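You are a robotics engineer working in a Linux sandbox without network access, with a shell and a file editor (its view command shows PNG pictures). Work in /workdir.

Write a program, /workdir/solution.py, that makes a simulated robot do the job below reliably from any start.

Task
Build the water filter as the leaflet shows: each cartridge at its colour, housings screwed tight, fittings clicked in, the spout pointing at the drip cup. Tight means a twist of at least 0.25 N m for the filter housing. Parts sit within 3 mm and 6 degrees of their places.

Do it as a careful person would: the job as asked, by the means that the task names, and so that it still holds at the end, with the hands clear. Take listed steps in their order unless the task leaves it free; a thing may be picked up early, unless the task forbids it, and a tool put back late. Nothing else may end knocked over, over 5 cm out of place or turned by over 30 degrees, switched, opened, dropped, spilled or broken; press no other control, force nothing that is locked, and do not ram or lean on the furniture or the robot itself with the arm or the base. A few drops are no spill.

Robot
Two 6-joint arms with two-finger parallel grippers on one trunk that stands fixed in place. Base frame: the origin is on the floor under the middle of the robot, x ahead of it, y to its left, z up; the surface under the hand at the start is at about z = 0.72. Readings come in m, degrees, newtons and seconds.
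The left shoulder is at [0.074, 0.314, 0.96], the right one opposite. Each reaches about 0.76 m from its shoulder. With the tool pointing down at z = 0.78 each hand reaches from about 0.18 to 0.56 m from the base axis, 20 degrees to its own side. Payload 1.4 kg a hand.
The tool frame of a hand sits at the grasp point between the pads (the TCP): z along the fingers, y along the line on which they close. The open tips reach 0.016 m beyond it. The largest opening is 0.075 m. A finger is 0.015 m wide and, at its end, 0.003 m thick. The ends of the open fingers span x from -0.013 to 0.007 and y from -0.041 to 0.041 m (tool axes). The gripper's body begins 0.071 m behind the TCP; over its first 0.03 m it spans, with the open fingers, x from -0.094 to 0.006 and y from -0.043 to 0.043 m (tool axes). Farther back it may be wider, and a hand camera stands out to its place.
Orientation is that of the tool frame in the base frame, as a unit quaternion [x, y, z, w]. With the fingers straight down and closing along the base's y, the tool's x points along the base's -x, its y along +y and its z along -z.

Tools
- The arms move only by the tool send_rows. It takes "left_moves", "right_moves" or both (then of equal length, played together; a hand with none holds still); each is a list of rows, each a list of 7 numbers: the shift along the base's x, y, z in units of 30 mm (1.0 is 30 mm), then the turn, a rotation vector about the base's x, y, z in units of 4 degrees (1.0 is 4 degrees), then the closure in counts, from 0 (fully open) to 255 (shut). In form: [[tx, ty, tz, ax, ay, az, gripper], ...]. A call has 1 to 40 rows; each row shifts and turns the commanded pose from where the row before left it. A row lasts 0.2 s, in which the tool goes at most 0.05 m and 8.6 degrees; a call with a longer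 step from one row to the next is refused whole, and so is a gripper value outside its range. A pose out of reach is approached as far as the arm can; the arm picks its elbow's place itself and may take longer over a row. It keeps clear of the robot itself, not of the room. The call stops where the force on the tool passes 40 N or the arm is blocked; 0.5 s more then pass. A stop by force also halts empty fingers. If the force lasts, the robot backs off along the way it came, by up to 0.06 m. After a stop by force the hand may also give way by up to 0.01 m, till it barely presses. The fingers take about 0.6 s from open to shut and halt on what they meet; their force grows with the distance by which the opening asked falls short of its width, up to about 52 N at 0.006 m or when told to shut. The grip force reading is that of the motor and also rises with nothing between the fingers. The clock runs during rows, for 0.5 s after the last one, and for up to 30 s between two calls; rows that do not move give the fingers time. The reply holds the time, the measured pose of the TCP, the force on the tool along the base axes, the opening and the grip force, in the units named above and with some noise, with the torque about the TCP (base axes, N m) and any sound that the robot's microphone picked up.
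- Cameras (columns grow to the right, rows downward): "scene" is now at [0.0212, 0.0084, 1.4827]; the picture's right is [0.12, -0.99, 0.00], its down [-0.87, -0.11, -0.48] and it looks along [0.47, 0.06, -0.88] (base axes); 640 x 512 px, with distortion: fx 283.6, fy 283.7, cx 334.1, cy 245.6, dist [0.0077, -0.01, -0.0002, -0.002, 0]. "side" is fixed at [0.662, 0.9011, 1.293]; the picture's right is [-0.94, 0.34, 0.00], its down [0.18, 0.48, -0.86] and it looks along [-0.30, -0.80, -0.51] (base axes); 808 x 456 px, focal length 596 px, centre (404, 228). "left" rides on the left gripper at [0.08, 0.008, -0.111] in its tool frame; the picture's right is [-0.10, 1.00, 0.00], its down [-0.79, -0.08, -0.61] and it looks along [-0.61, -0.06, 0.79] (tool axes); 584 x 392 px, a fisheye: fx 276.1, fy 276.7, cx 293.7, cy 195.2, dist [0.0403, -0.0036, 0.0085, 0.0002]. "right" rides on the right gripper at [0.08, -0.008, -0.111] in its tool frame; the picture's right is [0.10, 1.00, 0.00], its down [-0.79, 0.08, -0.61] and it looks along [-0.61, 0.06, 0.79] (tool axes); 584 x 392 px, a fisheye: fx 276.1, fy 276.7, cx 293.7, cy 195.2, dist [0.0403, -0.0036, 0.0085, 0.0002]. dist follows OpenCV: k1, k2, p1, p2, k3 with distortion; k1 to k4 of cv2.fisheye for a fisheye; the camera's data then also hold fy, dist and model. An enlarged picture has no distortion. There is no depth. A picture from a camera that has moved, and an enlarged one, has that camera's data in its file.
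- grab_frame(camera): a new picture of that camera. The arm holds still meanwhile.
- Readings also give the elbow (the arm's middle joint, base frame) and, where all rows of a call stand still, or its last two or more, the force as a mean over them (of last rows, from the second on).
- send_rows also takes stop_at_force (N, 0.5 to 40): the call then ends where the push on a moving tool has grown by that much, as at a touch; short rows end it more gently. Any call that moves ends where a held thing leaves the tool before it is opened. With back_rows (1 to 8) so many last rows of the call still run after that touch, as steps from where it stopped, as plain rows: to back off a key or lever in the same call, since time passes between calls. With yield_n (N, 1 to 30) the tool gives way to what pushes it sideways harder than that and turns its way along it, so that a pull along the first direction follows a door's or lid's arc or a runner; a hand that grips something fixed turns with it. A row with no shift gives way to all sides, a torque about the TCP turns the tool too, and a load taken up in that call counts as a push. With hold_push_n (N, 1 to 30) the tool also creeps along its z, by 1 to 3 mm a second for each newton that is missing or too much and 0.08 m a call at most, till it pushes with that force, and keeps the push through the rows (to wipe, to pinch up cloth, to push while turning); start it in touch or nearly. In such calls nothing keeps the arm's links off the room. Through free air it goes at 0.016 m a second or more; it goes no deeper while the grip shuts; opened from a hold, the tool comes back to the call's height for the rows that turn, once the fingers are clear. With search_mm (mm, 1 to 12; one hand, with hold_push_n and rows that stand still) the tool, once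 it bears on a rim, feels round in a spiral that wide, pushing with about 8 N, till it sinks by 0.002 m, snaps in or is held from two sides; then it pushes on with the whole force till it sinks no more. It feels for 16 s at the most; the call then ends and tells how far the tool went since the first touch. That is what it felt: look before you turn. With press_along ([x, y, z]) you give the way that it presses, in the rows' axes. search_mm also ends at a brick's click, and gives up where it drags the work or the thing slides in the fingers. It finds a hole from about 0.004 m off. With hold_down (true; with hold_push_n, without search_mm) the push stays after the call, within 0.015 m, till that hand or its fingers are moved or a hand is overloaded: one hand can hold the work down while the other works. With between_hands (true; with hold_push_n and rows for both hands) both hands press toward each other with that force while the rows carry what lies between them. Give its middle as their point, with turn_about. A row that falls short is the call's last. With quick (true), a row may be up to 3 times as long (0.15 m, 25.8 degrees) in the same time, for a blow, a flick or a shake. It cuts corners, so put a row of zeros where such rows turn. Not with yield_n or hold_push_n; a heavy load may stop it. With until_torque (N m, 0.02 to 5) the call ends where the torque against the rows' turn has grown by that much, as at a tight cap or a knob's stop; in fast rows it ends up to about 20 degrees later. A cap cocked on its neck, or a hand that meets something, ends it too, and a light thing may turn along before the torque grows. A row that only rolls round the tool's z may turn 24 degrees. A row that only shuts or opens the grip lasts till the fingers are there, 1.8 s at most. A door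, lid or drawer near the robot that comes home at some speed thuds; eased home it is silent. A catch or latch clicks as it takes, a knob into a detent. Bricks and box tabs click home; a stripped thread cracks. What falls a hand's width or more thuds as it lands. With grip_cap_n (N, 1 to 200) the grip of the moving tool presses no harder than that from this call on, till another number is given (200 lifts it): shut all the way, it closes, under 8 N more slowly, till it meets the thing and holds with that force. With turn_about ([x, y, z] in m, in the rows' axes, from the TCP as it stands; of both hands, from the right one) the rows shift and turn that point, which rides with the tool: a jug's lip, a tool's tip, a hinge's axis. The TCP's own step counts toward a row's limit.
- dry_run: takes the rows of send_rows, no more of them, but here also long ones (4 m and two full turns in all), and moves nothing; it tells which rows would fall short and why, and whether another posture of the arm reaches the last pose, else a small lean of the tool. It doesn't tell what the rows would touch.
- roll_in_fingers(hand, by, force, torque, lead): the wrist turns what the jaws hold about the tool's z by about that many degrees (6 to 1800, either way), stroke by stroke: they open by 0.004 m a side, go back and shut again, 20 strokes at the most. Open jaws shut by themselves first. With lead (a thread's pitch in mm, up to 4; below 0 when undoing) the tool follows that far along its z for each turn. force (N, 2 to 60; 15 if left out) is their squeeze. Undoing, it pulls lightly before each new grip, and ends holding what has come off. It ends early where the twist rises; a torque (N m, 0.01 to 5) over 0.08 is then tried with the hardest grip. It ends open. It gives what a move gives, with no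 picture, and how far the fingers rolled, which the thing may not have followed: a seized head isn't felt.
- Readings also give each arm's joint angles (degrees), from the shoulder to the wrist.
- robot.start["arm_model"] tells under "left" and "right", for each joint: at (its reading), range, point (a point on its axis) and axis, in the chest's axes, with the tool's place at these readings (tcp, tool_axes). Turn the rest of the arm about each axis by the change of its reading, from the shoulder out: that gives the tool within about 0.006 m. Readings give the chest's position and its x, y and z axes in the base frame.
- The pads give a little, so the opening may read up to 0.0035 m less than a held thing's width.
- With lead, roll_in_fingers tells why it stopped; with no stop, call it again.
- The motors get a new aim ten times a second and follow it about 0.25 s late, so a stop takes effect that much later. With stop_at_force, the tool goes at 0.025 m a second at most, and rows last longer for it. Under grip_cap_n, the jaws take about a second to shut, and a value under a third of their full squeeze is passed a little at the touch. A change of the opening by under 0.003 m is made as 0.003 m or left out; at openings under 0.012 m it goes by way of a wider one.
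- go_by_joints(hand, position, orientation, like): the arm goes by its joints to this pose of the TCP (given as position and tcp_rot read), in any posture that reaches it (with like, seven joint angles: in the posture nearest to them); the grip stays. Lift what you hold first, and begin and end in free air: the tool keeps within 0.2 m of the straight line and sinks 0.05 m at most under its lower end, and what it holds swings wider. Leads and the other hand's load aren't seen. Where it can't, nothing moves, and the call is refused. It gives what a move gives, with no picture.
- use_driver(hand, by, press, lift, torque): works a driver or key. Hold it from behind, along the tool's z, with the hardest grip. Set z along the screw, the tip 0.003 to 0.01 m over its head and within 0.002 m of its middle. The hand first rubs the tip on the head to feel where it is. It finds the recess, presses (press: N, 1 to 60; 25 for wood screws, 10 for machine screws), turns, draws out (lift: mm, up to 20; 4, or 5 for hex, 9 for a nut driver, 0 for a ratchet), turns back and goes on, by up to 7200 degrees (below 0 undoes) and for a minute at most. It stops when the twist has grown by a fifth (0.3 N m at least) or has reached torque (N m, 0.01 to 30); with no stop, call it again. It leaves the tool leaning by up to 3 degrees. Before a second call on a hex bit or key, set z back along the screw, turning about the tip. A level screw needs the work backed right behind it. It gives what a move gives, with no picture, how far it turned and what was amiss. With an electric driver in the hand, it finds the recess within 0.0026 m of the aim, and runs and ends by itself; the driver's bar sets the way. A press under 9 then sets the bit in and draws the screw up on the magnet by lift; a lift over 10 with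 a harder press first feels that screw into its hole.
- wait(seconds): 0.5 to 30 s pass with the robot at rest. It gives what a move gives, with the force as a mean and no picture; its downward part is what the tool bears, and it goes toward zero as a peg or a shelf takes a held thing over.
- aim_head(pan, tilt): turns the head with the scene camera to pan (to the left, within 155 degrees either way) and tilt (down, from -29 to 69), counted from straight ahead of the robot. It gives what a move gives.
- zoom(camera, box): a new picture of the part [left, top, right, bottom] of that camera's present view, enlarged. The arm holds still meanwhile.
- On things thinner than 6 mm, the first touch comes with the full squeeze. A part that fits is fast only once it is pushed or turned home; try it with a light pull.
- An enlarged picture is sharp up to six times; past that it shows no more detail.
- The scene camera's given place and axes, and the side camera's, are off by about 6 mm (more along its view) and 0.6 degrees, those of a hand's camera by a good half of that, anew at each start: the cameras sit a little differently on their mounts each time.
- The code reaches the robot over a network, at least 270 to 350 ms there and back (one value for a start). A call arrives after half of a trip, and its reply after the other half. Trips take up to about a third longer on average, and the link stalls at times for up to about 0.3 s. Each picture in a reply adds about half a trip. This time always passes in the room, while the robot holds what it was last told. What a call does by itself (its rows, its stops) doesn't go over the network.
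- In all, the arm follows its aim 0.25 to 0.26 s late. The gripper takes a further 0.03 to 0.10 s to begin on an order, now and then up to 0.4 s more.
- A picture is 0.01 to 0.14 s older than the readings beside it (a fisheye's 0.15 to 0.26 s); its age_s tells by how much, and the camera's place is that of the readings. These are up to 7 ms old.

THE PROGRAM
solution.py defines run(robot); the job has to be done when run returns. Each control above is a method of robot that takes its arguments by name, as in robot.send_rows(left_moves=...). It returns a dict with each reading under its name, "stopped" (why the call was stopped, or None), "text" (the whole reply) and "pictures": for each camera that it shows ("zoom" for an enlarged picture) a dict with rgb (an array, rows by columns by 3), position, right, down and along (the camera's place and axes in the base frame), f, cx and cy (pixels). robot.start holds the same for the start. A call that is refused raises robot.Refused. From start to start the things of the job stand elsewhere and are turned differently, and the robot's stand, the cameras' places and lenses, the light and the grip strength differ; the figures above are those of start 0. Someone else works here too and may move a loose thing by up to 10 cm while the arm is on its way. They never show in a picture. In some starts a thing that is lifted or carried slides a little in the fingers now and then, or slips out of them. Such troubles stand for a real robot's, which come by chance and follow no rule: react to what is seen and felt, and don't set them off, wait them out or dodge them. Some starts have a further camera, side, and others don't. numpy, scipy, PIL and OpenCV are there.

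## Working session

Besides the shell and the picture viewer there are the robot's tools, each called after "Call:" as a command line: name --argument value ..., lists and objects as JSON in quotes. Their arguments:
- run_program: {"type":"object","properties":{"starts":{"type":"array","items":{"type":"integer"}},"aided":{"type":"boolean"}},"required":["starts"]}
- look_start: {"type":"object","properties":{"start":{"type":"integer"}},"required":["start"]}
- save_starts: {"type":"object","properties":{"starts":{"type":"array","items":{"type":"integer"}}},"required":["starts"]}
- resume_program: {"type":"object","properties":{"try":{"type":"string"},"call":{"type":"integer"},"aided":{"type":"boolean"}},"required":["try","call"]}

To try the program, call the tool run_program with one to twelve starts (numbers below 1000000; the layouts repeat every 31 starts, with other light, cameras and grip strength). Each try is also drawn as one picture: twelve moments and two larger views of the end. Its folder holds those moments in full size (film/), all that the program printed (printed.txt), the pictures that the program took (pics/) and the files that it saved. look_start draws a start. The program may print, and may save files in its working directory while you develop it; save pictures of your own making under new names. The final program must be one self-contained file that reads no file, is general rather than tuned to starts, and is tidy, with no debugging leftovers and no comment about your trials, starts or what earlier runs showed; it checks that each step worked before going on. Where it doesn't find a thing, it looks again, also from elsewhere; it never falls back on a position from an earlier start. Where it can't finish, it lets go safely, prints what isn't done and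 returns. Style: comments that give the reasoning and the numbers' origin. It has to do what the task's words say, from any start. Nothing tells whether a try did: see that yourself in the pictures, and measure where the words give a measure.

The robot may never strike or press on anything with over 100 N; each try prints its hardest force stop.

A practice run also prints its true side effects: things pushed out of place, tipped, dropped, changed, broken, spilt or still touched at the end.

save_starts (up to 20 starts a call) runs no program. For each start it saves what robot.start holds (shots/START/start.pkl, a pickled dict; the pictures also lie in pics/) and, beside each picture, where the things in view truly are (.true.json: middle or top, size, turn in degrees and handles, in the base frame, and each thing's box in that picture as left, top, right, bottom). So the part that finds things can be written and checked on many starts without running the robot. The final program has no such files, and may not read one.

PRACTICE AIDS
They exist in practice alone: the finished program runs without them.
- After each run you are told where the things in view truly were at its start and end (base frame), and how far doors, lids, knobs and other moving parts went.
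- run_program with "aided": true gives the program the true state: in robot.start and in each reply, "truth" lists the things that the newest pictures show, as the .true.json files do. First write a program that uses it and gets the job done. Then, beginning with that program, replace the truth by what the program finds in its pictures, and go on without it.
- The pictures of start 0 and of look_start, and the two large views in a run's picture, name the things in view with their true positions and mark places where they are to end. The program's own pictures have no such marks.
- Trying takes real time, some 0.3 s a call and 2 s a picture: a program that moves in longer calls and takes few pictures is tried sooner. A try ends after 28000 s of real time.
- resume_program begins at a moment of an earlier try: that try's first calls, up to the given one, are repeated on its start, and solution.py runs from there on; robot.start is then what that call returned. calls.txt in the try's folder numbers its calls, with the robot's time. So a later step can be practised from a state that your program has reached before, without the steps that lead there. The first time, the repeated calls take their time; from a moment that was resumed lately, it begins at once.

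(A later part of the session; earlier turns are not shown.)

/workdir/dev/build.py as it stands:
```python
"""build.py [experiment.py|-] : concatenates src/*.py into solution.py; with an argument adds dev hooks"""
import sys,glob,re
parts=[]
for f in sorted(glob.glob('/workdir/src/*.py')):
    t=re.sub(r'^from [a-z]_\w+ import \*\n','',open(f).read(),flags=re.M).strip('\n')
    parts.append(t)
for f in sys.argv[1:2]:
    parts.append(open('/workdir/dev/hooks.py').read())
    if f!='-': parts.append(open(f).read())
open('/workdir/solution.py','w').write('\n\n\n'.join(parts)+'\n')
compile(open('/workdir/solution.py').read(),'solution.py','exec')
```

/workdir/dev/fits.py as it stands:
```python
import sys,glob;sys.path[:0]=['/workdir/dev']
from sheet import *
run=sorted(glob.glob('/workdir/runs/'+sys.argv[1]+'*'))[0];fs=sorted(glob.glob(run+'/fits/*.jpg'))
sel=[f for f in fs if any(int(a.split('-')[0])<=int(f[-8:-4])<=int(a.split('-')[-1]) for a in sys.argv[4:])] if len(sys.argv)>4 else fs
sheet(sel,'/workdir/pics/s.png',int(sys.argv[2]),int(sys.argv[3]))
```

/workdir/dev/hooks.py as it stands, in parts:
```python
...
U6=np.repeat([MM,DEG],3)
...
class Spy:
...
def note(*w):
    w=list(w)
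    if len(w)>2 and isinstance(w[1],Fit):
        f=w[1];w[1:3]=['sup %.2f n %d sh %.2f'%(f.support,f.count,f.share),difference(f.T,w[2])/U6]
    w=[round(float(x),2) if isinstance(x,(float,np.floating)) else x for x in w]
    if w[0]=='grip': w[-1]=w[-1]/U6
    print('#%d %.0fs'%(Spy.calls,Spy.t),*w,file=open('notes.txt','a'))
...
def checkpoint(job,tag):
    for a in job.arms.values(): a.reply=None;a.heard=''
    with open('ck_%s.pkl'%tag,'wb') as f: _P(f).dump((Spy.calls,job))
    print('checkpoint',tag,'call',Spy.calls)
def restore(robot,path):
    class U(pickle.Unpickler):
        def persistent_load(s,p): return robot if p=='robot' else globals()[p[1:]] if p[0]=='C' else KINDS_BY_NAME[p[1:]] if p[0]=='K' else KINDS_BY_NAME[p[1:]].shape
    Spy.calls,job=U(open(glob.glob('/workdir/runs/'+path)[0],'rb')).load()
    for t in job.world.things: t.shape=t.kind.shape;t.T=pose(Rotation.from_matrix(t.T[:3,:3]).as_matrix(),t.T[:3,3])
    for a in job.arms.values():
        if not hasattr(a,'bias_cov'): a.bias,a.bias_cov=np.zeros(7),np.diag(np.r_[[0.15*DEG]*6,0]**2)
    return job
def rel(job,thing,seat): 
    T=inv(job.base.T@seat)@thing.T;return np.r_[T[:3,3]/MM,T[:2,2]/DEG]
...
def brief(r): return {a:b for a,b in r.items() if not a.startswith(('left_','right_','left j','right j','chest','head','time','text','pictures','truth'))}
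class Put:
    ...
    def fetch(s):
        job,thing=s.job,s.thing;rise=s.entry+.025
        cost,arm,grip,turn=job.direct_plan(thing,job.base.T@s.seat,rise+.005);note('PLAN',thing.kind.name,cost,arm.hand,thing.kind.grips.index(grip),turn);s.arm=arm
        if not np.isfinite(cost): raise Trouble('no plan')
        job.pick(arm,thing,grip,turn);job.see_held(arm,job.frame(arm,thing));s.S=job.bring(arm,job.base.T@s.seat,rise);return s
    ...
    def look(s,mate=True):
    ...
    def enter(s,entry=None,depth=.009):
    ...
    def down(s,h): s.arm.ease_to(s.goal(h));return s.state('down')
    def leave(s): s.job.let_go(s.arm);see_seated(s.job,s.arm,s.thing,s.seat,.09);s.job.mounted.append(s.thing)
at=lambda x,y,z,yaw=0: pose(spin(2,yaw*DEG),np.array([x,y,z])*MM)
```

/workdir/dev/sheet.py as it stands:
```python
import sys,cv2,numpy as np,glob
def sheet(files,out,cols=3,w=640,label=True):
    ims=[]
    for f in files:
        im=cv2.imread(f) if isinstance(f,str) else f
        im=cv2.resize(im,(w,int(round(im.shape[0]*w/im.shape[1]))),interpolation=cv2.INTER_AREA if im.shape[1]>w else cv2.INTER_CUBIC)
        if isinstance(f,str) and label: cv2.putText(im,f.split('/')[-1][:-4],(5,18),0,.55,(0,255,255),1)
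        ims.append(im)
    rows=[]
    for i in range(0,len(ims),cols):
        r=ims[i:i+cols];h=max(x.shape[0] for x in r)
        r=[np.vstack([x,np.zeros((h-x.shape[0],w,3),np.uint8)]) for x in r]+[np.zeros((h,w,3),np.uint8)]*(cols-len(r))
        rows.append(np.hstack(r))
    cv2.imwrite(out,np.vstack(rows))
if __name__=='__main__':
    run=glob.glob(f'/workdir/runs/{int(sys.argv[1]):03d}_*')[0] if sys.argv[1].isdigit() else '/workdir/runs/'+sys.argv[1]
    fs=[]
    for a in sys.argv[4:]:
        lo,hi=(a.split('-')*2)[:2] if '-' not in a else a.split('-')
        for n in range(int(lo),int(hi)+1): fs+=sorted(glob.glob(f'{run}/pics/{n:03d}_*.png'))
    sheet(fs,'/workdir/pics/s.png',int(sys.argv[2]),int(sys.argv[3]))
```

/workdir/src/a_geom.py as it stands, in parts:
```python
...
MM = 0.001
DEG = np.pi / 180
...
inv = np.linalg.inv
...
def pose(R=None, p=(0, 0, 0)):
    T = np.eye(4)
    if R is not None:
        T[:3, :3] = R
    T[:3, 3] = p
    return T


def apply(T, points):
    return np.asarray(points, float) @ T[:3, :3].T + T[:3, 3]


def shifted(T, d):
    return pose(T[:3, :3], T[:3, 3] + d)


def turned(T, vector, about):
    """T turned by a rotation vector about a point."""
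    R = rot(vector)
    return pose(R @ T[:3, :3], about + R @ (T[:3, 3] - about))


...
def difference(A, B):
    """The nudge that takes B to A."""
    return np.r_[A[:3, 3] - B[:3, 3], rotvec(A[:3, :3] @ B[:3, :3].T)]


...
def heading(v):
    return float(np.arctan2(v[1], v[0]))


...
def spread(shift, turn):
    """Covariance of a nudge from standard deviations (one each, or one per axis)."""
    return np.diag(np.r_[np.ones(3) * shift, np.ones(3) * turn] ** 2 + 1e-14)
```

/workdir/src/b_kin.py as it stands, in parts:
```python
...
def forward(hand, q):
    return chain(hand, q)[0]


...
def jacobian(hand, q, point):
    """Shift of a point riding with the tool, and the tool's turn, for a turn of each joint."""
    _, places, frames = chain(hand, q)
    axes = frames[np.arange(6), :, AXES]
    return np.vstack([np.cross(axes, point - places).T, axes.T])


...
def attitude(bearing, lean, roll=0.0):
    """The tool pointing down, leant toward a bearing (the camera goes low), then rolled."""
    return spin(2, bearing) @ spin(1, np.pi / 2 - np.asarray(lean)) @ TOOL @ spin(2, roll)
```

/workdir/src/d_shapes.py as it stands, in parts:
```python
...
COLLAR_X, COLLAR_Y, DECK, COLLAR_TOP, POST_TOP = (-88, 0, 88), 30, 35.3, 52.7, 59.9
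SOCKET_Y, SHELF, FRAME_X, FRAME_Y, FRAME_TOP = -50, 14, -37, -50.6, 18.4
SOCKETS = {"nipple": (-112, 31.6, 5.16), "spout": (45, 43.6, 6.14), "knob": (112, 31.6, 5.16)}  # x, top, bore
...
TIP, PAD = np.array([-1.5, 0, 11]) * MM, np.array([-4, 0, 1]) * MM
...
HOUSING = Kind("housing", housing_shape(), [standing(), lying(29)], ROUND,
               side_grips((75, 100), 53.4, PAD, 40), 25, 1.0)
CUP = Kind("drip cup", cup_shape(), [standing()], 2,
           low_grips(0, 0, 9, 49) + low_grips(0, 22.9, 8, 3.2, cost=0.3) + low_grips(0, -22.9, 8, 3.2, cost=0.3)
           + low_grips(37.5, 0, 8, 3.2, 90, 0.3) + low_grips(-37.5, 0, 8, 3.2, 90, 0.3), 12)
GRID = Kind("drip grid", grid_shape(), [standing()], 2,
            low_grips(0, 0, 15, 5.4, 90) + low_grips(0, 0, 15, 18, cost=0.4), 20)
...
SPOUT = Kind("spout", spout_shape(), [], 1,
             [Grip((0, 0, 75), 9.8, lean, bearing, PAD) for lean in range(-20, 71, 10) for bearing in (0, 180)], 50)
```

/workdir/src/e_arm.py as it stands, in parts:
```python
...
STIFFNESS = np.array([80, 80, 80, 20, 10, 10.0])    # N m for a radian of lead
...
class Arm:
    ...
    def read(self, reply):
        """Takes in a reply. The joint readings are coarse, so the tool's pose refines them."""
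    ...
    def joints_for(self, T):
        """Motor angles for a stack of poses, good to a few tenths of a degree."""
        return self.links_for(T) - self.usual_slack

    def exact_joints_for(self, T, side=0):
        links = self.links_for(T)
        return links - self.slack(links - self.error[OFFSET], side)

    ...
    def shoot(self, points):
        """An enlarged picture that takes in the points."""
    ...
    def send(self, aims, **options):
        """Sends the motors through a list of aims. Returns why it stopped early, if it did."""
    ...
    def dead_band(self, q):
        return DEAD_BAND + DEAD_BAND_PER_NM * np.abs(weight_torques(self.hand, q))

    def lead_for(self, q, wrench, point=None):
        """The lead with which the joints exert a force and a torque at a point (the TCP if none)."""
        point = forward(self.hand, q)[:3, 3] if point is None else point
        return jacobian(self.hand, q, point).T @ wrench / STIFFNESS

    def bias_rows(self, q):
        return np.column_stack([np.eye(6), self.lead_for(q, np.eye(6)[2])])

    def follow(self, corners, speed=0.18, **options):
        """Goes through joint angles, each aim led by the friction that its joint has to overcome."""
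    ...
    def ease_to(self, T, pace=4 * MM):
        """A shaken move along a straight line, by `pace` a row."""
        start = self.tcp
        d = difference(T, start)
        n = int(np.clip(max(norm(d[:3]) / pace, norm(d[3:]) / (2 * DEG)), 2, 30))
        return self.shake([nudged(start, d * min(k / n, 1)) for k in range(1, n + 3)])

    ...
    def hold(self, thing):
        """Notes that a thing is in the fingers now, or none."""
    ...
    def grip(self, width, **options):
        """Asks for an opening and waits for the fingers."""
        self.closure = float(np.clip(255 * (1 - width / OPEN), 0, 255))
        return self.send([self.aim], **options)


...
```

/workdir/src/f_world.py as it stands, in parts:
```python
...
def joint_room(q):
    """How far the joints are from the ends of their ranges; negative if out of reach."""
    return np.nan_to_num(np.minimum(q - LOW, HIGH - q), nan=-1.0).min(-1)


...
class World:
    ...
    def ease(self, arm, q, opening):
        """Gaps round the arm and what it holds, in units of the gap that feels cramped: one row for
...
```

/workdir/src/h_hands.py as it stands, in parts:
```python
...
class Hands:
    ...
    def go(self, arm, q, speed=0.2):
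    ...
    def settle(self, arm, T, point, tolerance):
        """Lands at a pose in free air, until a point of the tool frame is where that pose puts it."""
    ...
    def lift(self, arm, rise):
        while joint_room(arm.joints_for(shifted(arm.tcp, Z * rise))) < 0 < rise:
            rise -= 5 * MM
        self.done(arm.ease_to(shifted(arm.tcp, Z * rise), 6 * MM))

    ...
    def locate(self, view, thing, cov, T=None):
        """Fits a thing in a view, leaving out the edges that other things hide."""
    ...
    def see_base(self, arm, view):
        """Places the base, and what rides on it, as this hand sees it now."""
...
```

```bash
cd /workdir && cut -c1-200 runs/023_start0/notes.txt; python3 dev/fits.py 023 4 400 355-400
```

```text
#346 0s PLAN housing 0.93 left 43 13
#350 558s pick sup 0.59 n 189 sh 0.85 [-1.4   0.02  0.17  0.06  0.38 -0.  ]
#351 562s land [-0.35  0.48  0.22] [-0.11 -0.06 -0.16 -0.13  0.18 -0.26] 0.0
#354 571s grip 53.6 24.8 [ 0.72  0.45  1.01  0.13 -0.52  0.19]
#356 574s held sup 0.80 n 197 sh 0.87 [ 0.53 -0.01 -1.19 -0.25  0.01  0.08]
#359 581s held sup 0.74 n 197 sh 0.86 [ 0.38 -0.05  0.09 -0.01 -0.43  0.02]
#359 581s base sup 0.00 n 0 sh 0.00 [0. 0. 0. 0. 0. 0.]
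#359 581s mate 1.0 [-0.18  3.76]
#359 581s seen [ -1.99  -4.97 135.97   0.04  -0.04] [-5.5  4.1 -1.8]
#360 585s land [-0.17 -0.39  0.5 ] [-0.1  -0.03 -0.05 -0.2   0.19 -0.27] 1.22
#361 585s held sup 0.74 n 196 sh 0.86 [-0.29  0.08 -0.    0.02  0.22 -0.01]
#361 585s base sup 0.00 n 0 sh 0.00 [ 0.  0.  0.  0.  0. -0.]
#361 585s mate 1.0 [-0.83  3.59]
#361 585s seen [  0.99  -0.27 121.5    0.06   0.33] [-1.9  1.1 -1.5]
#362 591s entered [  0.9   -0.47 104.17  -0.26  -0.14] [ 0.4 -1.1 -0.8]
#363 597s down [ 0.06 -0.18 30.24 -0.07  0.02] [ 0.6 -0.5 -2.5]
#364 597s held sup 0.66 n 169 sh 0.73 [ 0.89 -0.05 -0.57 -0.02 -0.95  0.03]
#364 597s base sup 0.96 n 55 sh 0.12 [ 0.24 -0.16 -0.27  0.02 -0.22  0.14]
#364 597s seen [-0.07  0.73 29.82 -0.06 -0.7 ] [ 0.6 -0.5 -2.5]
#365 600s land [-1.34  0.48 -0.77] [-0.09  0.02 -0.08 -0.25  0.17 -0.21] 1.32
#366 600s held sup 0.69 n 168 sh 0.72 [ 0.13 -0.05  0.04 -0.22 -0.16 -0.11]
#366 600s base sup 1.00 n 67 sh 0.15 [1.11 0.8  0.02 0.02 0.1  0.21]
#366 600s seen [ 0.62 -2.41 22.71 -0.24 -0.06] [-1.4  1.2 -1.7]
#367 606s entered [-0.28 -0.25  6.42  0.13 -0.38] [-7.2  3.5  2.5]
#368 606s held sup 0.66 n 168 sh 0.72 [ 0.75 -0.2   0.09 -0.05 -0.38  0.03]
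#368 606s base sup 0.72 n 92 sh 0.21 [-0.57 -0.1  -0.12  0.   -0.33 -0.07]
#368 606s seen [-0.33  1.33  6.45  0.08 -0.44] [-7.2  3.5  2.5]
```

View /workdir/pics/s.png

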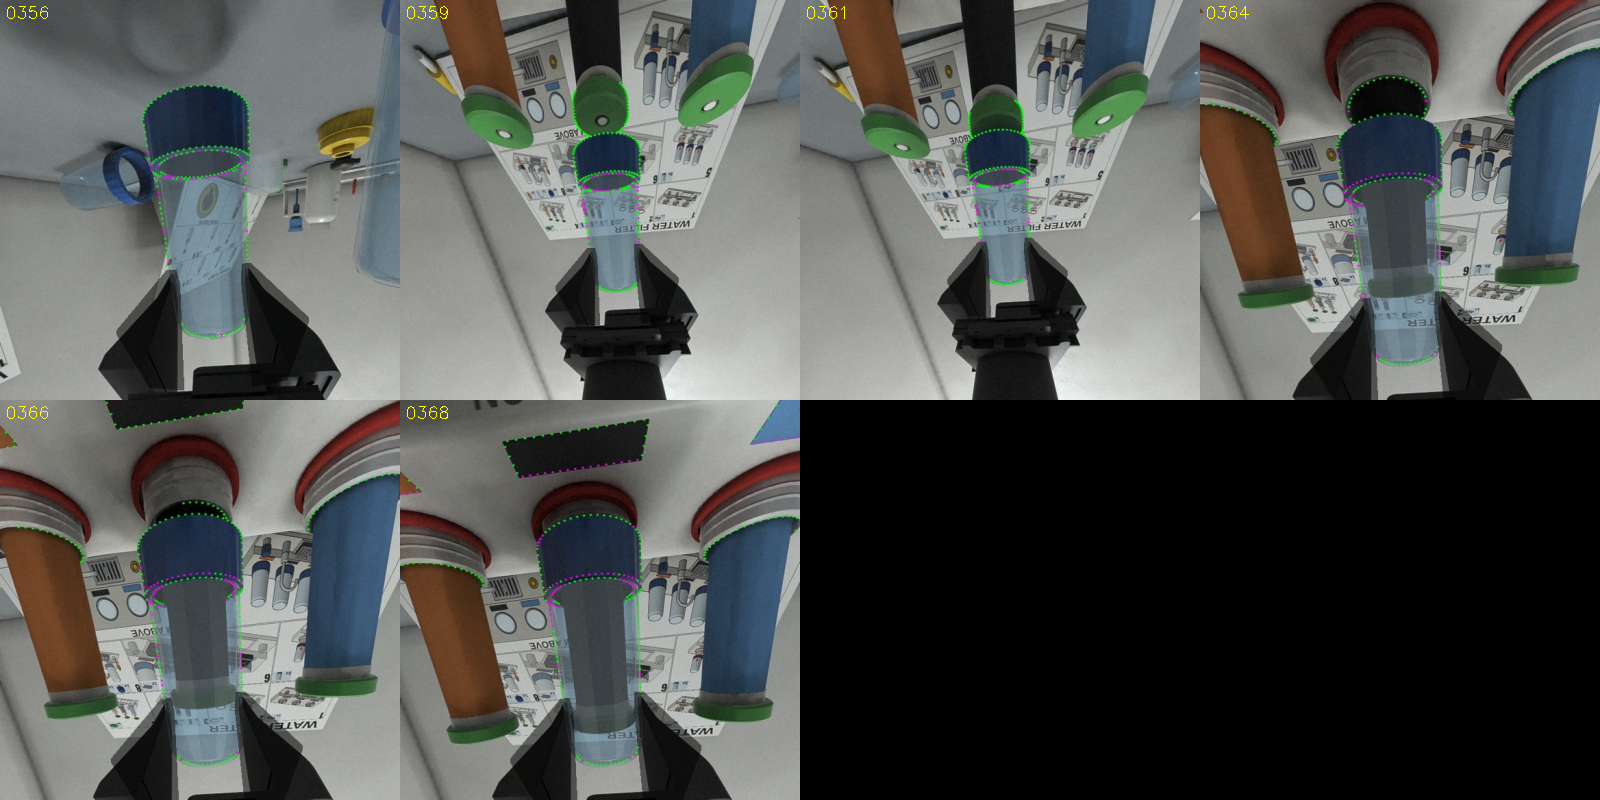

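```bash
cd /workdir && cat > dev/x9.py <<'EOF'
def run(robot):
    robot=Spy(robot);job=restore(robot,'023_start0/ck_housing.pkl');of=lambda k:[t for t in job.world.things if t.kind is k]
    arm=job.arms['left'];thing=arm.held;seat=at(0,COLLAR_Y,DECK+4);c=(job.base.T@seat)[:3,3];T0=arm.tcp
    arm.hold(None);job.mounted.append(thing)
    ang=np.arange(-180,181,5)*DEG;Ts=np.array([turned(T0,Z*a,c) for a in ang]);q=arm.joints_for(Ts);ok=joint_room(q)>5*DEG
    job.world.things.remove(thing);e=job.world.ease(arm,np.nan_to_num(q),.068).min(1);job.world.things.append(thing);note('range',ang[ok&(e>1)]/DEG,e[ok])
    lo,hi=ang[ok&(e>1)].min(),ang[ok&(e>1)].max();lo=max(lo,-50*DEG);hi=min(hi,70*DEG)
    a=0;dz=0;total=0
    def arc(a0,a1,dz): return [arm.exact_joints_for(shifted(turned(T0,Z*x,c),Z*dz),0) for x in np.linspace(a0,a1,int(abs(a1-a0)/DEG/5)+2)[1:]]
    def twist():
        T=forward(arm.hand,arm.q);p=apply(inv(arm.tcp),c+Z*.1);p=apply(T,p);J=jacobian(arm.hand,arm.q,p)
        W=np.linalg.solve(J.T,STIFFNESS*(arm.aim-arm.q-arm.bias_rows(arm.q)@arm.bias));return W,(arm.torque+np.cross(T[:3,3]-p,arm.force))[2]
    for stroke in range(9):
        while a>lo+DEG:
            b=max(lo,a-20*DEG);st=arm.follow(arc(a,b,dz-.002),.1);d=difference(arm.tcp,turned(T0,Z*b,c));W,tz=twist();total+=a-b;a=b
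            note('turn',round(total/DEG),round(a/DEG),d/U6,W,tz,st);dz=min(dz,d[2])
            if d[5]>4*DEG or st: break
        else:
            arm.grip(.068);v=job.shoot(arm,np.vstack([thing.corners,c+.07*np.array([X,-X,Y,-Y])]));job.see_base(arm,v);f=job.locate(v,thing,spread(np.array([1,1,3])*MM,1*DEG));thing.T=f.T;note('H',f.support,rel(job,thing,seat))
            arm.follow(arc(a,hi,dz),.2);a=hi;arm.ease_to(shifted(turned(T0,Z*a,c),Z*dz));arm.grip(0,grip_cap_n=15);note('regrip',arm.opening/MM,arm.squeeze);continue
        break
    for k in range(3): arm.send([arm.aim]*3);note('hold',difference(arm.tcp,turned(T0,Z*a,c))/U6,*twist())
    arm.send([arm.q]*2);arm.grip(.068);v=job.shoot(arm,np.vstack([thing.corners,c+.07*np.array([X,-X,Y,-Y])]));job.see_base(arm,v);f=job.locate(v,thing,spread(np.array([1,1,3])*MM,1*DEG));thing.T=f.T;note('H',f.support,rel(job,thing,seat))
    job.lift(arm,.06);checkpoint(job,'screwed')
EOF
python3 dev/build.py dev/x9.py
```

```text
(no output)
```

Call:
resume_program --try "023_start0" --call 368

```text
start 0: the program ran to its end; ended at 832 s after 103 calls; force stops 0; side effects: none; picture: runs/024_start0/film.png
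truly, at the start (base frame, m): water filter base middle [0.483, 0.079, 0.75], turned -94.0 degrees; seal ring middle [0.312, 0.158, 0.734], turned -81.0 degrees; sediment cartridge middle [0.304, 0.233, 0.777], turned 176.0 degrees; spacer disc middle [0.322, -0.364, 0.725], turned -51.0 degrees; seal ring middle [0.326, 0.071, 0.734], turned -81.0 degrees; carbon cartridge middle [0.484, 0.269, 0.777], turned -87.0 degrees; spacer disc middle [0.408, -0.328, 0.725], turned 30.0 degrees; seal ring middle [0.339, -0.015, 0.734], turned -81.0 degrees; ceramic cartridge middle [0.578, 0.317, 0.777], turned 89.0 degrees; spacer disc middle [0.502, -0.12, 0.725], turned 43.0 degrees; drip cup middle [0.264, -0.138, 0.73], turned -113.0 degrees; drip grid middle [0.282, 0.417, 0.733], turned 81.0 degrees; filter housing middle [0.355, 0.361, 0.785], turned -84.0 degrees; filter housing middle [0.463, 0.343, 0.785], turned -71.0 degrees; filter housing middle [0.663, 0.407, 0.748], turned -4.0 degrees; inlet nipple middle [0.606, -0.161, 0.73], turned 82.0 degrees
truly, at the end (base frame, m): water filter base middle [0.48, 0.078, 0.75], turned -96.0 degrees; seal ring middle [0.519, 0.162, 0.758], turned 167.0 degrees; sediment cartridge middle [0.519, 0.163, 0.813], turned 145.0 degrees; spacer disc middle [0.5, -0.013, 0.866], turned 100.0 degrees; seal ring middle [0.51, 0.074, 0.758], turned -29.0 degrees; carbon cartridge middle [0.51, 0.075, 0.813], turned -116.0 degrees; spacer disc middle [0.51, 0.074, 0.866], turned 45.0 degrees; seal ring middle [0.501, -0.013, 0.758], turned -162.0 degrees; ceramic cartridge middle [0.501, -0.013, 0.813], turned 25.0 degrees; spacer disc middle [0.519, 0.163, 0.866], turned 98.0 degrees; drip cup middle [0.264, -0.138, 0.73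], turned -113.0 degrees; drip grid middle [0.282, 0.417, 0.733], turned 81.0 degrees; filter housing middle [0.355, 0.361, 0.785], turned -84.0 degrees; filter housing middle [0.51, 0.075, 0.825], turned -143.0 degrees; filter housing middle [0.663, 0.407, 0.748], turned -4.0 degrees; inlet nipple middle [0.606, -0.161, 0.73], turned 82.0 degrees
checkpoint screwed call 471
```

```bash
cd /workdir && cut -c1-190 runs/024_start0/notes.txt | grep -v regrip | awk 'NR<22 || NR>44'; tail -2 runs/024_start0/printed.txt
```

```text
#368 0s range [-100.  -95.  -90.  -85.  -80.  -75.  -70.  -65.  -60.  -55.  -20.  -15.  -10.   -5.    0.    5.   10.   15.   20.   55.] [1.62 1.29 1.18 1.31 1.66 1.8  1.63 1.26 1.12 1.13 0.8
#369 609s turn 20 -20 [-0.36 -0.57 -0.3  -0.16 -0.44  0.38] [-3.13  3.65  2.91 -0.05  0.21 -0.5 ] 0.13 None
#370 612s turn 40 -40 [-0.38 -0.6  -0.47 -0.22 -0.08  0.74] [10.56 -1.36 -3.56  0.06  0.79 -1.25] 0.14 None
#371 613s turn 50 -50 [-0.48 -1.08 -0.45 -0.27 -0.1   0.46] [11.09 -1.13 -2.91  0.31  1.09 -1.56] 0.12 None
#373 615s base sup 0.84 n 198 sh 0.45 [-1.17 -0.64  0.13 -0.03  0.39 -0.15]
#373 615s H 0.65 [ 0.54 -0.19  7.26  0.92  0.88]
#377 627s turn 70 35 [-0.74 -0.58  0.2   0.24 -0.68  0.53] [-5.03 12.82 -0.13 -0.99 -2.37 -4.15] 0.1 None
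#378 629s turn 90 15 [-0.91 -0.32 -0.45 -0.05 -0.52  0.69] [-4.08  6.58  1.53 -0.61 -0.65 -1.5 ] 0.2 None
#379 632s turn 110 -5 [-0.75 -0.57 -0.85 -0.26 -0.13  0.55] [-4.08  5.09  1.02 -0.45 -0.62 -0.91] 0.11 None
#380 634s turn 130 -25 [-0.88 -0.34 -1.21 -0.35 -0.05  0.49] [-2.58  2.97  0.89 -0.17 -0.28 -0.4 ] 0.1 None
#381 636s turn 150 -45 [-0.89 -0.74 -1.05 -0.24  0.23  0.56] [10.41 -1.48 -4.82 -0.21  0.5  -1.26] 0.11 None
#382 638s turn 155 -50 [-0.92 -0.93 -1.05 -0.19  0.26  0.76] [11.64 -0.98 -4.54 -0.12  0.78 -1.64] 0.07 None
#384 639s base sup 0.81 n 192 sh 0.44 [-0.03 -0.39 -0.   -0.01  0.07 -0.02]
#384 639s H 0.63 [ 0.4  -0.25  6.35  0.76  0.72]
#388 651s turn 175 35 [-0.34 -0.63 -0.79  0.49 -0.8   0.16] [-3.57  6.16  2.03 -0.85 -0.32 -1.49] 0.14 None
#389 654s turn 195 15 [ 0.01 -0.57 -1.11  0.04 -0.27  0.3 ] [-5.56  6.82  0.99 -0.64 -1.06 -1.51] 0.07 None
#390 656s turn 215 -5 [-0.06 -0.8  -1.98 -0.1  -0.42  0.83] [-5.11  6.63  3.14 -0.51 -0.11 -1.15] 0.18 None
#391 658s turn 235 -25 [-0.28 -1.   -2.07 -0.46 -0.46  0.62] [-2.27  3.57  3.23  0.15  0.43 -0.56] 0.17 None
#392 661s turn 255 -45 [-0.15 -1.04 -2.16 -0.24  0.04  0.82] [10.37 -0.73 -3.59  0.03  0.77 -1.43] 0.1 None
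#393 662s turn 260 -50 [-0.2  -1.15 -2.26 -0.19  0.12  0.65] [10.06 -0.62 -3.69 -0.01  0.75 -1.47] 0.1 None
#395 663s base sup 0.84 n 192 sh 0.44 [-0.01  0.23 -0.03 -0.02 -0.05  0.03]
#428 737s base sup 0.81 n 182 sh 0.42 [-0.46 -0.31 -0.15  0.03  0.07 -0.03]
#428 737s H 0.58 [ 1.79  1.31  1.02 -0.43 -0.69]
#432 749s turn 595 35 [-0.92 -2.21 -5.26 -0.66 -0.77  0.73] [-5.47 16.91 -1.25 -0.93 -3.55 -5.81] 0.04 None
#433 751s turn 615 15 [ 0.56 -0.24 -4.99 -0.42 -0.85  0.93] [-5.16  6.76  2.57 -0.6  -0.38 -1.5 ] 0.16 None
#434 754s turn 635 -5 [ 0.58 -0.76 -5.96 -0.57 -0.43  0.82] [-5.33  5.81  3.32 -0.32 -0.06 -0.98] 0.11 None
#435 756s turn 655 -25 [ 0.12 -1.63 -6.28 -0.78 -0.29  1.12] [-3.06  5.05  3.85  0.14  0.43 -0.81] 0.06 None
#436 759s turn 675 -45 [ 0.23 -1.34 -6.2  -0.22  0.25  1.07] [ 9.39  0.02 -4.55 -0.3   0.38 -1.41] 0.21 None
#437 760s turn 680 -50 [ 0.25 -1.32 -6.45  0.11  0.38  1.6 ] [11.32  0.84 -5.19 -0.49  0.55 -1.92] 0.63 None
#439 761s base sup 0.84 n 177 sh 0.41 [ 1.    0.84  0.47  0.05 -0.08  0.08]
#439 761s H 0.64 [0.55 0.24 0.34 0.75 0.41]
#443 773s turn 700 35 [ 0.22 -0.34 -2.31  1.05 -1.19  0.78] [-6.75 15.79 -0.27 -1.32 -2.69 -4.93] 0.05 None
#444 776s turn 720 15 [ 0.49 -0.41 -3.07  0.44 -0.88  0.75] [-5.26  7.8   0.81 -0.82 -0.87 -1.73] 0.1 None
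#445 778s turn 740 -5 [ 1.19 -0.98 -3.27 -0.45 -0.79  0.93] [-4.55  5.95  0.94 -0.51 -0.54 -1.09] 0.24 None
#446 781s turn 760 -25 [ 2.17 -1.97 -3.18 -1.09 -0.75  1.49] [-3.62  5.68  2.73 -0.02  0.16 -0.91] 0.32 None
#447 784s turn 780 -45 [ 3.13 -4.02 -2.13 -0.66 -0.47  1.44] [ 8.32  2.11 -3.93 -0.17  0.53 -1.64] 0.46 None
#448 785s turn 785 -50 [ 3.57 -4.98 -2.34 -0.53 -0.62  1.13] [ 7.37  2.69 -2.92  0.02  0.67 -1.64] 0.45 None
#450 786s base sup 0.82 n 187 sh 0.43 [-0.16 -0.18 -0.26 -0.08  0.01 -0.07]
#450 786s H 0.62 [ 0.44  0.04 -0.14  0.85  0.44]
#454 798s turn 805 35 [ 3.3   0.4  -1.75  0.33 -1.88  1.04] [-7.46 11.29  1.47 -1.18 -1.42 -3.22] 0.27 None
#455 801s turn 825 15 [ 7.82 -1.16 -1.9  -0.97 -1.64  1.17] [-14.1   11.45   4.01  -1.12  -1.09  -2.26] 0.36 None
#456 803s turn 845 -5 [ 5.53 -4.29 -1.7  -1.38 -1.44  0.67] [-10.49   8.7    5.1   -0.47  -0.02  -1.18] 0.32 None
#457 806s turn 865 -25 [ 3.48 -5.52 -1.26 -1.33 -1.2   0.55] [-6.79  6.87  4.02  0.03  0.16 -0.68] 0.27 None
#458 808s turn 885 -45 [ 2.62 -7.82 -0.62 -0.89 -0.78  0.44] [ 6.27  3.24 -3.4  -0.18  0.4  -1.38] 0.25 None
#459 809s turn 890 -50 [ 2.38 -8.66 -0.51 -1.16 -0.82  0.11] [ 6.52  3.18 -1.77  0.43  0.83 -1.47] 0.39 None
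#461 811s base sup 0.80 n 171 sh 0.39 [-3.7  -0.59 -0.16  0.04  0.17 -1.2 ]
#461 811s H 0.62 [ 0.71  0.24 -0.19  0.55  0.2 ]
#465 822s hold [-1.48 -0.31 -4.7   0.49  0.4  -0.06] [-7.86 21.24 -3.38 -3.84 -2.01 -7.42] -0.02
#466 823s hold [-1.48 -0.31 -4.7   0.49  0.4  -0.06] [-7.86 21.24 -3.38 -3.84 -2.01 -7.42] 0.04
#467 825s hold [-1.48 -0.31 -4.7   0.49  0.4  -0.06] [-7.86 21.24 -3.38 -3.84 -2.01 -7.42] 0.04
#470 827s base sup 0.96 n 97 sh 0.23 [ 0.62 -0.25  1.19 -0.3  -0.2   0.01]
#470 827s H 0.6 [-0.68  0.48 -0.93 -0.1   0.84]
checkpoint screwed call 471
```

```bash
cd /workdir && cat > dev/x9.py <<'EOF'
def run(robot):
    robot=Spy(robot);job=restore(robot,'024_start0/ck_screwed.pkl');of=lambda k:[t for t in job.world.things if t.kind is k]
    arm=job.arms['left'];thing=of(HOUSING)[1];seat=at(0,COLLAR_Y,DECK+4);c=(job.base.T@seat)[:3,3]
    G=lambda b,z=.113,lean=40: pose(c_:=None) if 0 else pose(attitude(b*DEG,lean*DEG),c+Z*z-attitude(b*DEG,lean*DEG)@PAD)
    job.go(arm,arm.joints_for(shifted(G(-25),Z*.05)))
    T=forward('left',arm.q);r=robot.go_by_joints(hand='left',position=T[:3,3].tolist(),orientation=Rotation.from_matrix(T[:3,:3]).as_quat().tolist());q=arm.q;arm.read(r);arm.aim=q;note(brief(r),(arm.q-q)/DEG);arm.bias[:]=0
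    def see():
        v=job.shoot(arm,np.vstack([thing.corners,c+.09*np.array([X,-X,Y,-Y])]));job.see_base(arm,v);f=job.locate(v,thing,spread(np.array([1,1,3])*MM,1*DEG));thing.T=f.T;note('H',f.support,rel(job,thing,seat),heading(job.base.T[:3,0])/DEG,job.base.T[:3,3]/MM)
    for k in range(3): job.settle(arm,shifted(G(-25),Z*.03),PAD,.1*MM if k==0 else .01);
    see();c=(job.base.T@seat)[:3,3];arm.ease_to(G(-25));see();arm.grip(0,grip_cap_n=40);arm.ease_to(G(-25));q0=arm.q;T0=arm.tcp;note('grip',arm.opening/MM,arm.squeeze)
    def twist(tag):
        T=forward(arm.hand,arm.q);p=apply(T,PAD);J=jacobian(arm.hand,arm.q,p)
        W=np.linalg.solve(J.T,STIFFNESS*(arm.aim-arm.q-arm.bias_rows(arm.q)@arm.bias));note(tag,difference(arm.tcp,T0)/U6,'W',W,'R',arm.force,arm.torque)
    twist('rest');qr=arm.aim
    for tq in (.2,.4,.6,.8,1.0,1.3,0,-.2,-.4,-.6,-.8,0):
        a=q0+arm.bias_rows(q0)@arm.bias+arm.lead_for(q0,np.r_[0,0,0,0,0,-tq],apply(forward('left',q0),PAD))
        band=arm.dead_band(q0)*[1,-1,1,-1,-1,1]
        arm.send([a+band*A for A in (1.5,-1.5,1.3,-1.1,.9,-.5,0,0,0)]);twist(tq)
        if tq==0: see()
    arm.grip(.068);job.lift(arm,.05)
EOF
python3 dev/build.py dev/x9.py
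```

```text
(no output)
```

Call:
resume_program --try "024_start0" --call 471

```text
start 0: the program ran to its end; ended at 904 s after 30 calls; force stops 0; side effects: none; picture: runs/025_start0/film.png
truly, at the start (base frame, m): water filter base middle [0.483, 0.079, 0.75], turned -94.0 degrees; seal ring middle [0.312, 0.158, 0.734], turned -81.0 degrees; sediment cartridge middle [0.304, 0.233, 0.777], turned 176.0 degrees; spacer disc middle [0.322, -0.364, 0.725], turned -51.0 degrees; seal ring middle [0.326, 0.071, 0.734], turned -81.0 degrees; carbon cartridge middle [0.484, 0.269, 0.777], turned -87.0 degrees; spacer disc middle [0.408, -0.328, 0.725], turned 30.0 degrees; seal ring middle [0.339, -0.015, 0.734], turned -81.0 degrees; ceramic cartridge middle [0.578, 0.317, 0.777], turned 89.0 degrees; spacer disc middle [0.502, -0.12, 0.725], turned 43.0 degrees; drip cup middle [0.264, -0.138, 0.73], turned -113.0 degrees; drip grid middle [0.282, 0.417, 0.733], turned 81.0 degrees; filter housing middle [0.355, 0.361, 0.785], turned -84.0 degrees; filter housing middle [0.463, 0.343, 0.785], turned -71.0 degrees; filter housing middle [0.663, 0.407, 0.748], turned -4.0 degrees; inlet nipple middle [0.606, -0.161, 0.73], turned 82.0 degrees
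truly, at the end (base frame, m): water filter base middle [0.48, 0.078, 0.75], turned -96.0 degrees; seal ring middle [0.519, 0.162, 0.758], turned 167.0 degrees; sediment cartridge middle [0.519, 0.163, 0.813], turned 145.0 degrees; spacer disc middle [0.5, -0.013, 0.866], turned 100.0 degrees; seal ring middle [0.51, 0.074, 0.758], turned -29.0 degrees; carbon cartridge middle [0.51, 0.075, 0.813], turned -116.0 degrees; spacer disc middle [0.51, 0.074, 0.866], turned 45.0 degrees; seal ring middle [0.501, -0.013, 0.758], turned -162.0 degrees; ceramic cartridge middle [0.501, -0.013, 0.813], turned 25.0 degrees; spacer disc middle [0.519, 0.163, 0.866], turned 98.0 degrees; drip cup middle [0.264, -0.138, 0.73], turned -113.0 degrees; drip grid middle [0.282, 0.417, 0.733], turned 81.0 degrees; filter housing middle [0.355, 0.361, 0.785], turned -84.0 degrees; filter housing middle [0.51, 0.075, 0.825], turned -143.0 degrees; filter housing middle [0.663, 0.407, 0.748], turned -4.0 degrees; inlet nipple middle [0.606, -0.161, 0.73], turned 82.0 degrees
```

```bash
cd /workdir && cut -c1-220 runs/025_start0/notes.txt
```

```text
#474 839s {'stopped': None} [ 0.05 -0.1  -0.05  0.14 -0.02  0.01]
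#475 842s land [-0.78 -0.09 -1.89] [ 0.02 -0.08 -0.01 -0.07  0.02 -0.06] 0.0
#476 845s land [ 0.59 -0.01 -1.18] [ 0.02 -0.18  0.07 -0.1  -0.03 -0.05] 0.0
#477 848s land [ 0.66 -1.   -0.22] [ 0.05 -0.24  0.12 -0.05 -0.04 -0.01] 0.0
#478 851s land [-0.21  0.2  -0.91] [ 0.07 -0.26  0.08 -0.02 -0.13  0.03] 0.0
#479 854s land [ 0.41 -0.53  1.31] [ 0.07 -0.24  0.16 -0.06 -0.08 -0.  ] 0.0
#480 856s land [-0.16 -0.28  0.03] [ 0.09 -0.23  0.14 -0.03 -0.13  0.07] 0.0
#481 856s base sup 0.94 n 151 sh 0.33 [ 0.38 -0.71 -0.76  0.26  0.   -0.05]
#481 856s H 0.76 [-344.12   56.38  -10.89   -2.17   57.25] -95.33 [480.09  77.68 720.45]
#483 861s base sup 0.94 n 156 sh 0.34 [ 0.33  0.79  0.1  -0.01  0.01  0.05]
#483 861s H 0.65 [-343.58   56.45   -9.03   -2.17   57.24] -95.28 [480.42  78.47 720.55]
#485 866s grip 53.4 [35200.   35200.   35200.    2016.81  2016.81  2016.81]
#485 866s rest [0. 0. 0. 0. 0. 0.] W [ 2.31 -1.15  1.18  0.34  0.64 -0.06] R [-6.3  2.2 -1. ] [-0.1  -0.09  0.09]
#486 868s 0.2 [-0.26 -0.32  0.19 -0.1  -0.02 -0.09] W [ 1.14 -0.46  0.2   0.15  0.28 -0.19] R [ 0.3 -0.6 -0.4] [-0.04  0.06  0.23]
#487 871s 0.4 [-0.53 -0.63  0.09 -0.11  0.01 -0.24] W [ 1.27 -0.3   0.21  0.13  0.3  -0.38] R [ 1.3 -1.1  0.6] [-0.08  0.05  0.25]
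#488 874s 0.6 [-0.73 -0.77 -0.24 -0.18 -0.14 -0.42] W [ 3.9  -1.64  1.3   0.55  1.09 -0.57] R [0.3 0.1 0.5] [-0.1   0.01  0.44]
#489 876s 0.8 [-0.86 -1.13 -0.3  -0.22 -0.22 -0.73] W [ 4.78 -2.28  1.7   0.72  1.37 -0.71] R [-1.5  0.5  0.4] [-0.15  0.05  0.55]
#490 879s 1.0 [-0.82 -1.52 -0.37 -0.28 -0.31 -1.01] W [ 5.49 -2.86  2.16  0.9   1.63 -0.86] R [-1.3  1.4 -0.6] [-0.31  0.1   0.63]
#491 882s 1.3 [-1.05 -2.04 -0.26 -0.3  -0.27 -1.41] W [ 4.92 -2.89  1.92  0.87  1.46 -1.06] R [ 0.8  0.2 -0.3] [-0.3   0.17  0.81]
#492 884s 0 [-0.91 -1.16 -0.51 -0.26 -0.26 -1.03] W [ 5.21 -3.45  2.08  0.94  1.57  0.19] R [-1.9  1.8  0.4] [-0.07 -0.19 -0.12]
#493 884s base sup 0.98 n 144 sh 0.32 [-1.47 -1.15 -0.69 -0.01 -0.01 -0.13]
#493 884s H 0.71 [-345.79   56.27   -7.58   -2.15   57.19] -95.41 [478.95  77.32 719.86]
#494 887s -0.2 [-0.38 -0.84 -0.21 -0.18 -0.19 -0.85] W [ 2.63 -2.52  1.15  0.6   0.84  0.41] R [-1.5  1.6 -0.3] [-0.05 -0.18 -0.21]
#495 890s -0.4 [-0.53 -0.43 -0.48 -0.2  -0.25 -0.55] W [ 4.7  -3.15  1.85  0.84  1.41  0.51] R [-3.4  2.1  0.7] [-0.1  -0.24 -0.44]
#496 893s -0.6 [-0.   -0.07 -0.24 -0.21 -0.26 -0.19] W [ 3.75 -2.8   1.57  0.73  1.17  0.67] R [ 1.9 -0.8  0.1] [ 0.18  0.02 -0.52]
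#497 895s -0.8 [ 0.19  0.47 -0.3  -0.18 -0.27  0.22] W [ 3.98 -2.64  1.61  0.71  1.22  0.78] R [ 1.3 -0.8  0.3] [ 0.29  0.02 -0.51]
#498 898s 0 [-0.16 -0.21 -0.12 -0.23 -0.29  0.  ] W [ 4.74 -2.22  1.63  0.69  1.36 -0.05] R [ 0.3  0.  -1.3] [ 0.   -0.01  0.02]
#499 898s base sup 0.94 n 156 sh 0.34 [1.   0.8  0.3  0.03 0.02 0.09]
#499 898s H 0.72 [-344.74   56.01   -6.68   -1.91   57.2 ] -95.32 [479.95  78.12 720.15]
```

```bash
cd /workdir && cat > dev/x10.py <<'EOF'
def resync(robot,arm):
    T=forward(arm.hand,arm.q);r=robot.go_by_joints(hand=arm.hand,position=T[:3,3].tolist(),orientation=Rotation.from_matrix(T[:3,:3]).as_quat().tolist());q=arm.q;arm.read(r);arm.aim=q;arm.bias[:]=0
def run(robot):
    robot=Spy(robot);job=restore(robot,'024_start0/ck_screwed.pkl');of=lambda k:[t for t in job.world.things if t.kind is k]
    for a in job.arms.values(): resync(robot,a)
    p=Put(job,of(CUP)[0],at(FRAME_X,FRAME_Y,SHELF),4.4).fetch();p.enter(depth=.006);p.look();p.leave()
    checkpoint(job,'cup')
    p=Put(job,of(GRID)[0],at(FRAME_X,FRAME_Y,SHELF+3),16.6).fetch();p.enter();p.down(-.002);p.look();p.leave()
    checkpoint(job,'grid')
    x,top,_=SOCKETS['spout'];p=Put(job,of(SPOUT)[0],at(x,SOCKET_Y,top,180),14).fetch();p.enter();p.down(-.002);p.look();job.S=p.S
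    checkpoint(job,'spout')
EOF
python3 dev/build.py dev/x10.py
```

```text
(no output)
```

Call:
resume_program --try "024_start0" --call 471

```text
start 0: the program crashed; ended at 939 s after 36 calls; force stops 0; side effects: drip cup is still touched; picture: runs/026_start0/film.png
truly, at the start (base frame, m): water filter base middle [0.483, 0.079, 0.75], turned -94.0 degrees; seal ring middle [0.312, 0.158, 0.734], turned -81.0 degrees; sediment cartridge middle [0.304, 0.233, 0.777], turned 176.0 degrees; spacer disc middle [0.322, -0.364, 0.725], turned -51.0 degrees; seal ring middle [0.326, 0.071, 0.734], turned -81.0 degrees; carbon cartridge middle [0.484, 0.269, 0.777], turned -87.0 degrees; spacer disc middle [0.408, -0.328, 0.725], turned 30.0 degrees; seal ring middle [0.339, -0.015, 0.734], turned -81.0 degrees; ceramic cartridge middle [0.578, 0.317, 0.777], turned 89.0 degrees; spacer disc middle [0.502, -0.12, 0.725], turned 43.0 degrees; drip cup middle [0.264, -0.138, 0.73], turned -113.0 degrees; drip grid middle [0.282, 0.417, 0.733], turned 81.0 degrees; filter housing middle [0.355, 0.361, 0.785], turned -84.0 degrees; filter housing middle [0.463, 0.343, 0.785], turned -71.0 degrees; filter housing middle [0.663, 0.407, 0.748], turned -4.0 degrees; inlet nipple middle [0.606, -0.161, 0.73], turned 82.0 degrees
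truly, at the end (base frame, m): water filter base middle [0.48, 0.078, 0.75], turned -96.0 degrees; seal ring middle [0.519, 0.162, 0.758], turned 167.0 degrees; sediment cartridge middle [0.519, 0.163, 0.813], turned 145.0 degrees; spacer disc middle [0.5, -0.013, 0.866], turned 100.0 degrees; seal ring middle [0.51, 0.074, 0.758], turned -29.0 degrees; carbon cartridge middle [0.51, 0.075, 0.813], turned -116.0 degrees; spacer disc middle [0.51, 0.074, 0.866], turned 45.0 degrees; seal ring middle [0.501, -0.013, 0.758], turned -162.0 degrees; ceramic cartridge middle [0.501, -0.013, 0.813], turned 25.0 degrees; spacer disc middle [0.519, 0.163, 0.866], turned 98.0 degrees; drip cup middle [0.431, 0.119, 0.76], turned -95.0 degrees; drip grid middle [0.282, 0.417, 0.733], turned 81.0 degrees; filter housing middle [0.355, 0.361, 0.785], turned -84.0 degrees; filter housing middle [0.51, 0.075, 0.825], turned -143.0 degrees; filter housing middle [0.663, 0.407, 0.748], turned -4.0 degrees; inlet nipple middle [0.606, -0.161, 0.73], turned 82.0 degrees
Traceback (most recent call last):
  File "solution.py", line 1532, in run
    p=Put(job,of(CUP)[0],at(FRAME_X,FRAME_Y,SHELF),4.4).fetch();p.enter(depth=.006);p.look();p.leave()
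                                                                ~~~~~~~^^^^^^^^^^^^
  File "solution.py", line 1520, in enter
    raise Trouble('stuck')
<run_path>.Trouble: stuck
```

```bash
cd /workdir && cut -c1-150 runs/026_start0/notes.txt; python3 dev/fits.py 026 5 360
```

```text
#473 834s PLAN drip cup 0.78 left 24 0
#477 847s pick sup 0.85 n 125 sh 1.00 [ 0.4  -5.23 -0.53 -0.15  0.09  0.06]
#478 850s land [ 0.05  0.63 -1.89] [-0.   -0.11  0.03 -0.04 -0.03  0.05] 0.0
#481 858s grip 2.2 26.6 [-0.19  0.31 -1.85  0.06  0.07  0.07]
#483 862s held sup 0.69 n 78 sh 0.84 [ 0.23  2.57  1.08  0.46  1.01 -2.2 ]
#486 868s held sup 0.70 n 79 sh 0.85 [ 0.92 -2.44 -0.87 -0.29 -0.13  0.42]
#486 868s base sup 0.70 n 115 sh 0.30 [ 0.84 -0.82 -0.22  0.06 -0.49 -0.1 ]
#486 868s seen [ 2.58 -1.67 27.11 -0.18  0.69] [4.3 0.  1.8]
#487 871s land [-1.15  1.6  -1.6 ] [-0.06 -0.16  0.   -0.08 -0.03  0.02] 0.17
#488 874s land [ 0.32  0.35 -0.15] [-0.07 -0.18  0.05 -0.12 -0.05 -0.01] 0.18
#489 874s held sup 0.65 n 74 sh 0.81 [-1.32  5.05  1.94  1.13 -0.17  0.86]
#489 874s base sup 0.70 n 114 sh 0.37 [-0.16 -0.45  0.39 -0.11  0.   -0.06]
#489 874s seen [-5.63 -1.41 15.91  1.32 -0.03] [ 2.7  0.9 -0.4]
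#490 880s entered [ 4.78 -0.5   3.56 -1.65  0.22] [-4.4  0.2  1.9]
#492 883s held sup 0.71 n 72 sh 0.81 [-0.09  0.83 -0.04  0.34 -0.51 -0.01]
#492 883s base sup 0.72 n 110 sh 0.38 [0.62 0.97 0.08 0.03 0.11 0.12]
#492 883s seen [ 4.7  -2.95 17.26 -1.21 -0.16] [-3.7  0.1  0.9]
#493 886s land [-1.04 -0.07 -0.36] [-0.06 -0.15 -0.06 -0.03 -0.04  0.04] 0.18
#494 893s entered [ 2.89 -0.72  3.13 -1.16  0.38] [-0.9  0.   1.1]
#496 896s held sup 0.62 n 74 sh 0.81 [-0.09  0.08  0.22 -0.24 -0.36 -0.18]
#496 896s base sup 0.71 n 110 sh 0.38 [ 0.95 -0.72 -0.46 -0.04 -0.52  0.49]
#496 896s seen [ 2.06 -2.86 18.03 -1.44  0.99] [-3.5  0.3  0.9]
#497 900s land [-0.76  0.97 -1.18] [-0.11 -0.2  -0.09 -0.02 -0.    0.02] 0.18
#498 908s entered [ 3.07  3.    5.81 -0.75 -0.95] [-1.9  0.9  2. ]
#500 910s held sup 0.70 n 76 sh 0.81 [-0.72  0.15  0.02  0.52  0.94 -1.19]
#500 910s base sup 0.67 n 107 sh 0.35 [-0.04  0.73  0.24  0.04  0.18 -0.18]
#500 910s seen [ 4.07  1.97 20.28 -0.2  -0.03] [ 1.7 -0.8 -0.9]
#501 914s land [-1.24  0.36  0.32] [-0.11 -0.17 -0.08 -0.17 -0.    0.02] 0.18
#502 922s entered [ 2.25  1.04  5.26 -0.79 -0.43] [-3.1  0.8  0.9]
#504 925s held sup 0.72 n 74 sh 0.81 [ 0.66 -0.81 -0.28  0.15  0.11  0.99]
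#504 925s base sup 0.72 n 110 sh 0.37 [-1.98 -0.64  0.05  0.04  0.5  -0.6 ]
#504 925s seen [ 3.03  1.5  18.78 -0.59 -0.75] [-0.8 -0.6 -0.3]
#505 928s land [ 0.19 -0.09 -0.21] [-0.07 -0.18 -0.03 -0.22 -0.08  0.01] 0.19
#506 936s entered [ 0.03 -0.88  1.51 -0.14 -0.08] [1.4 0.3 2.7]
```

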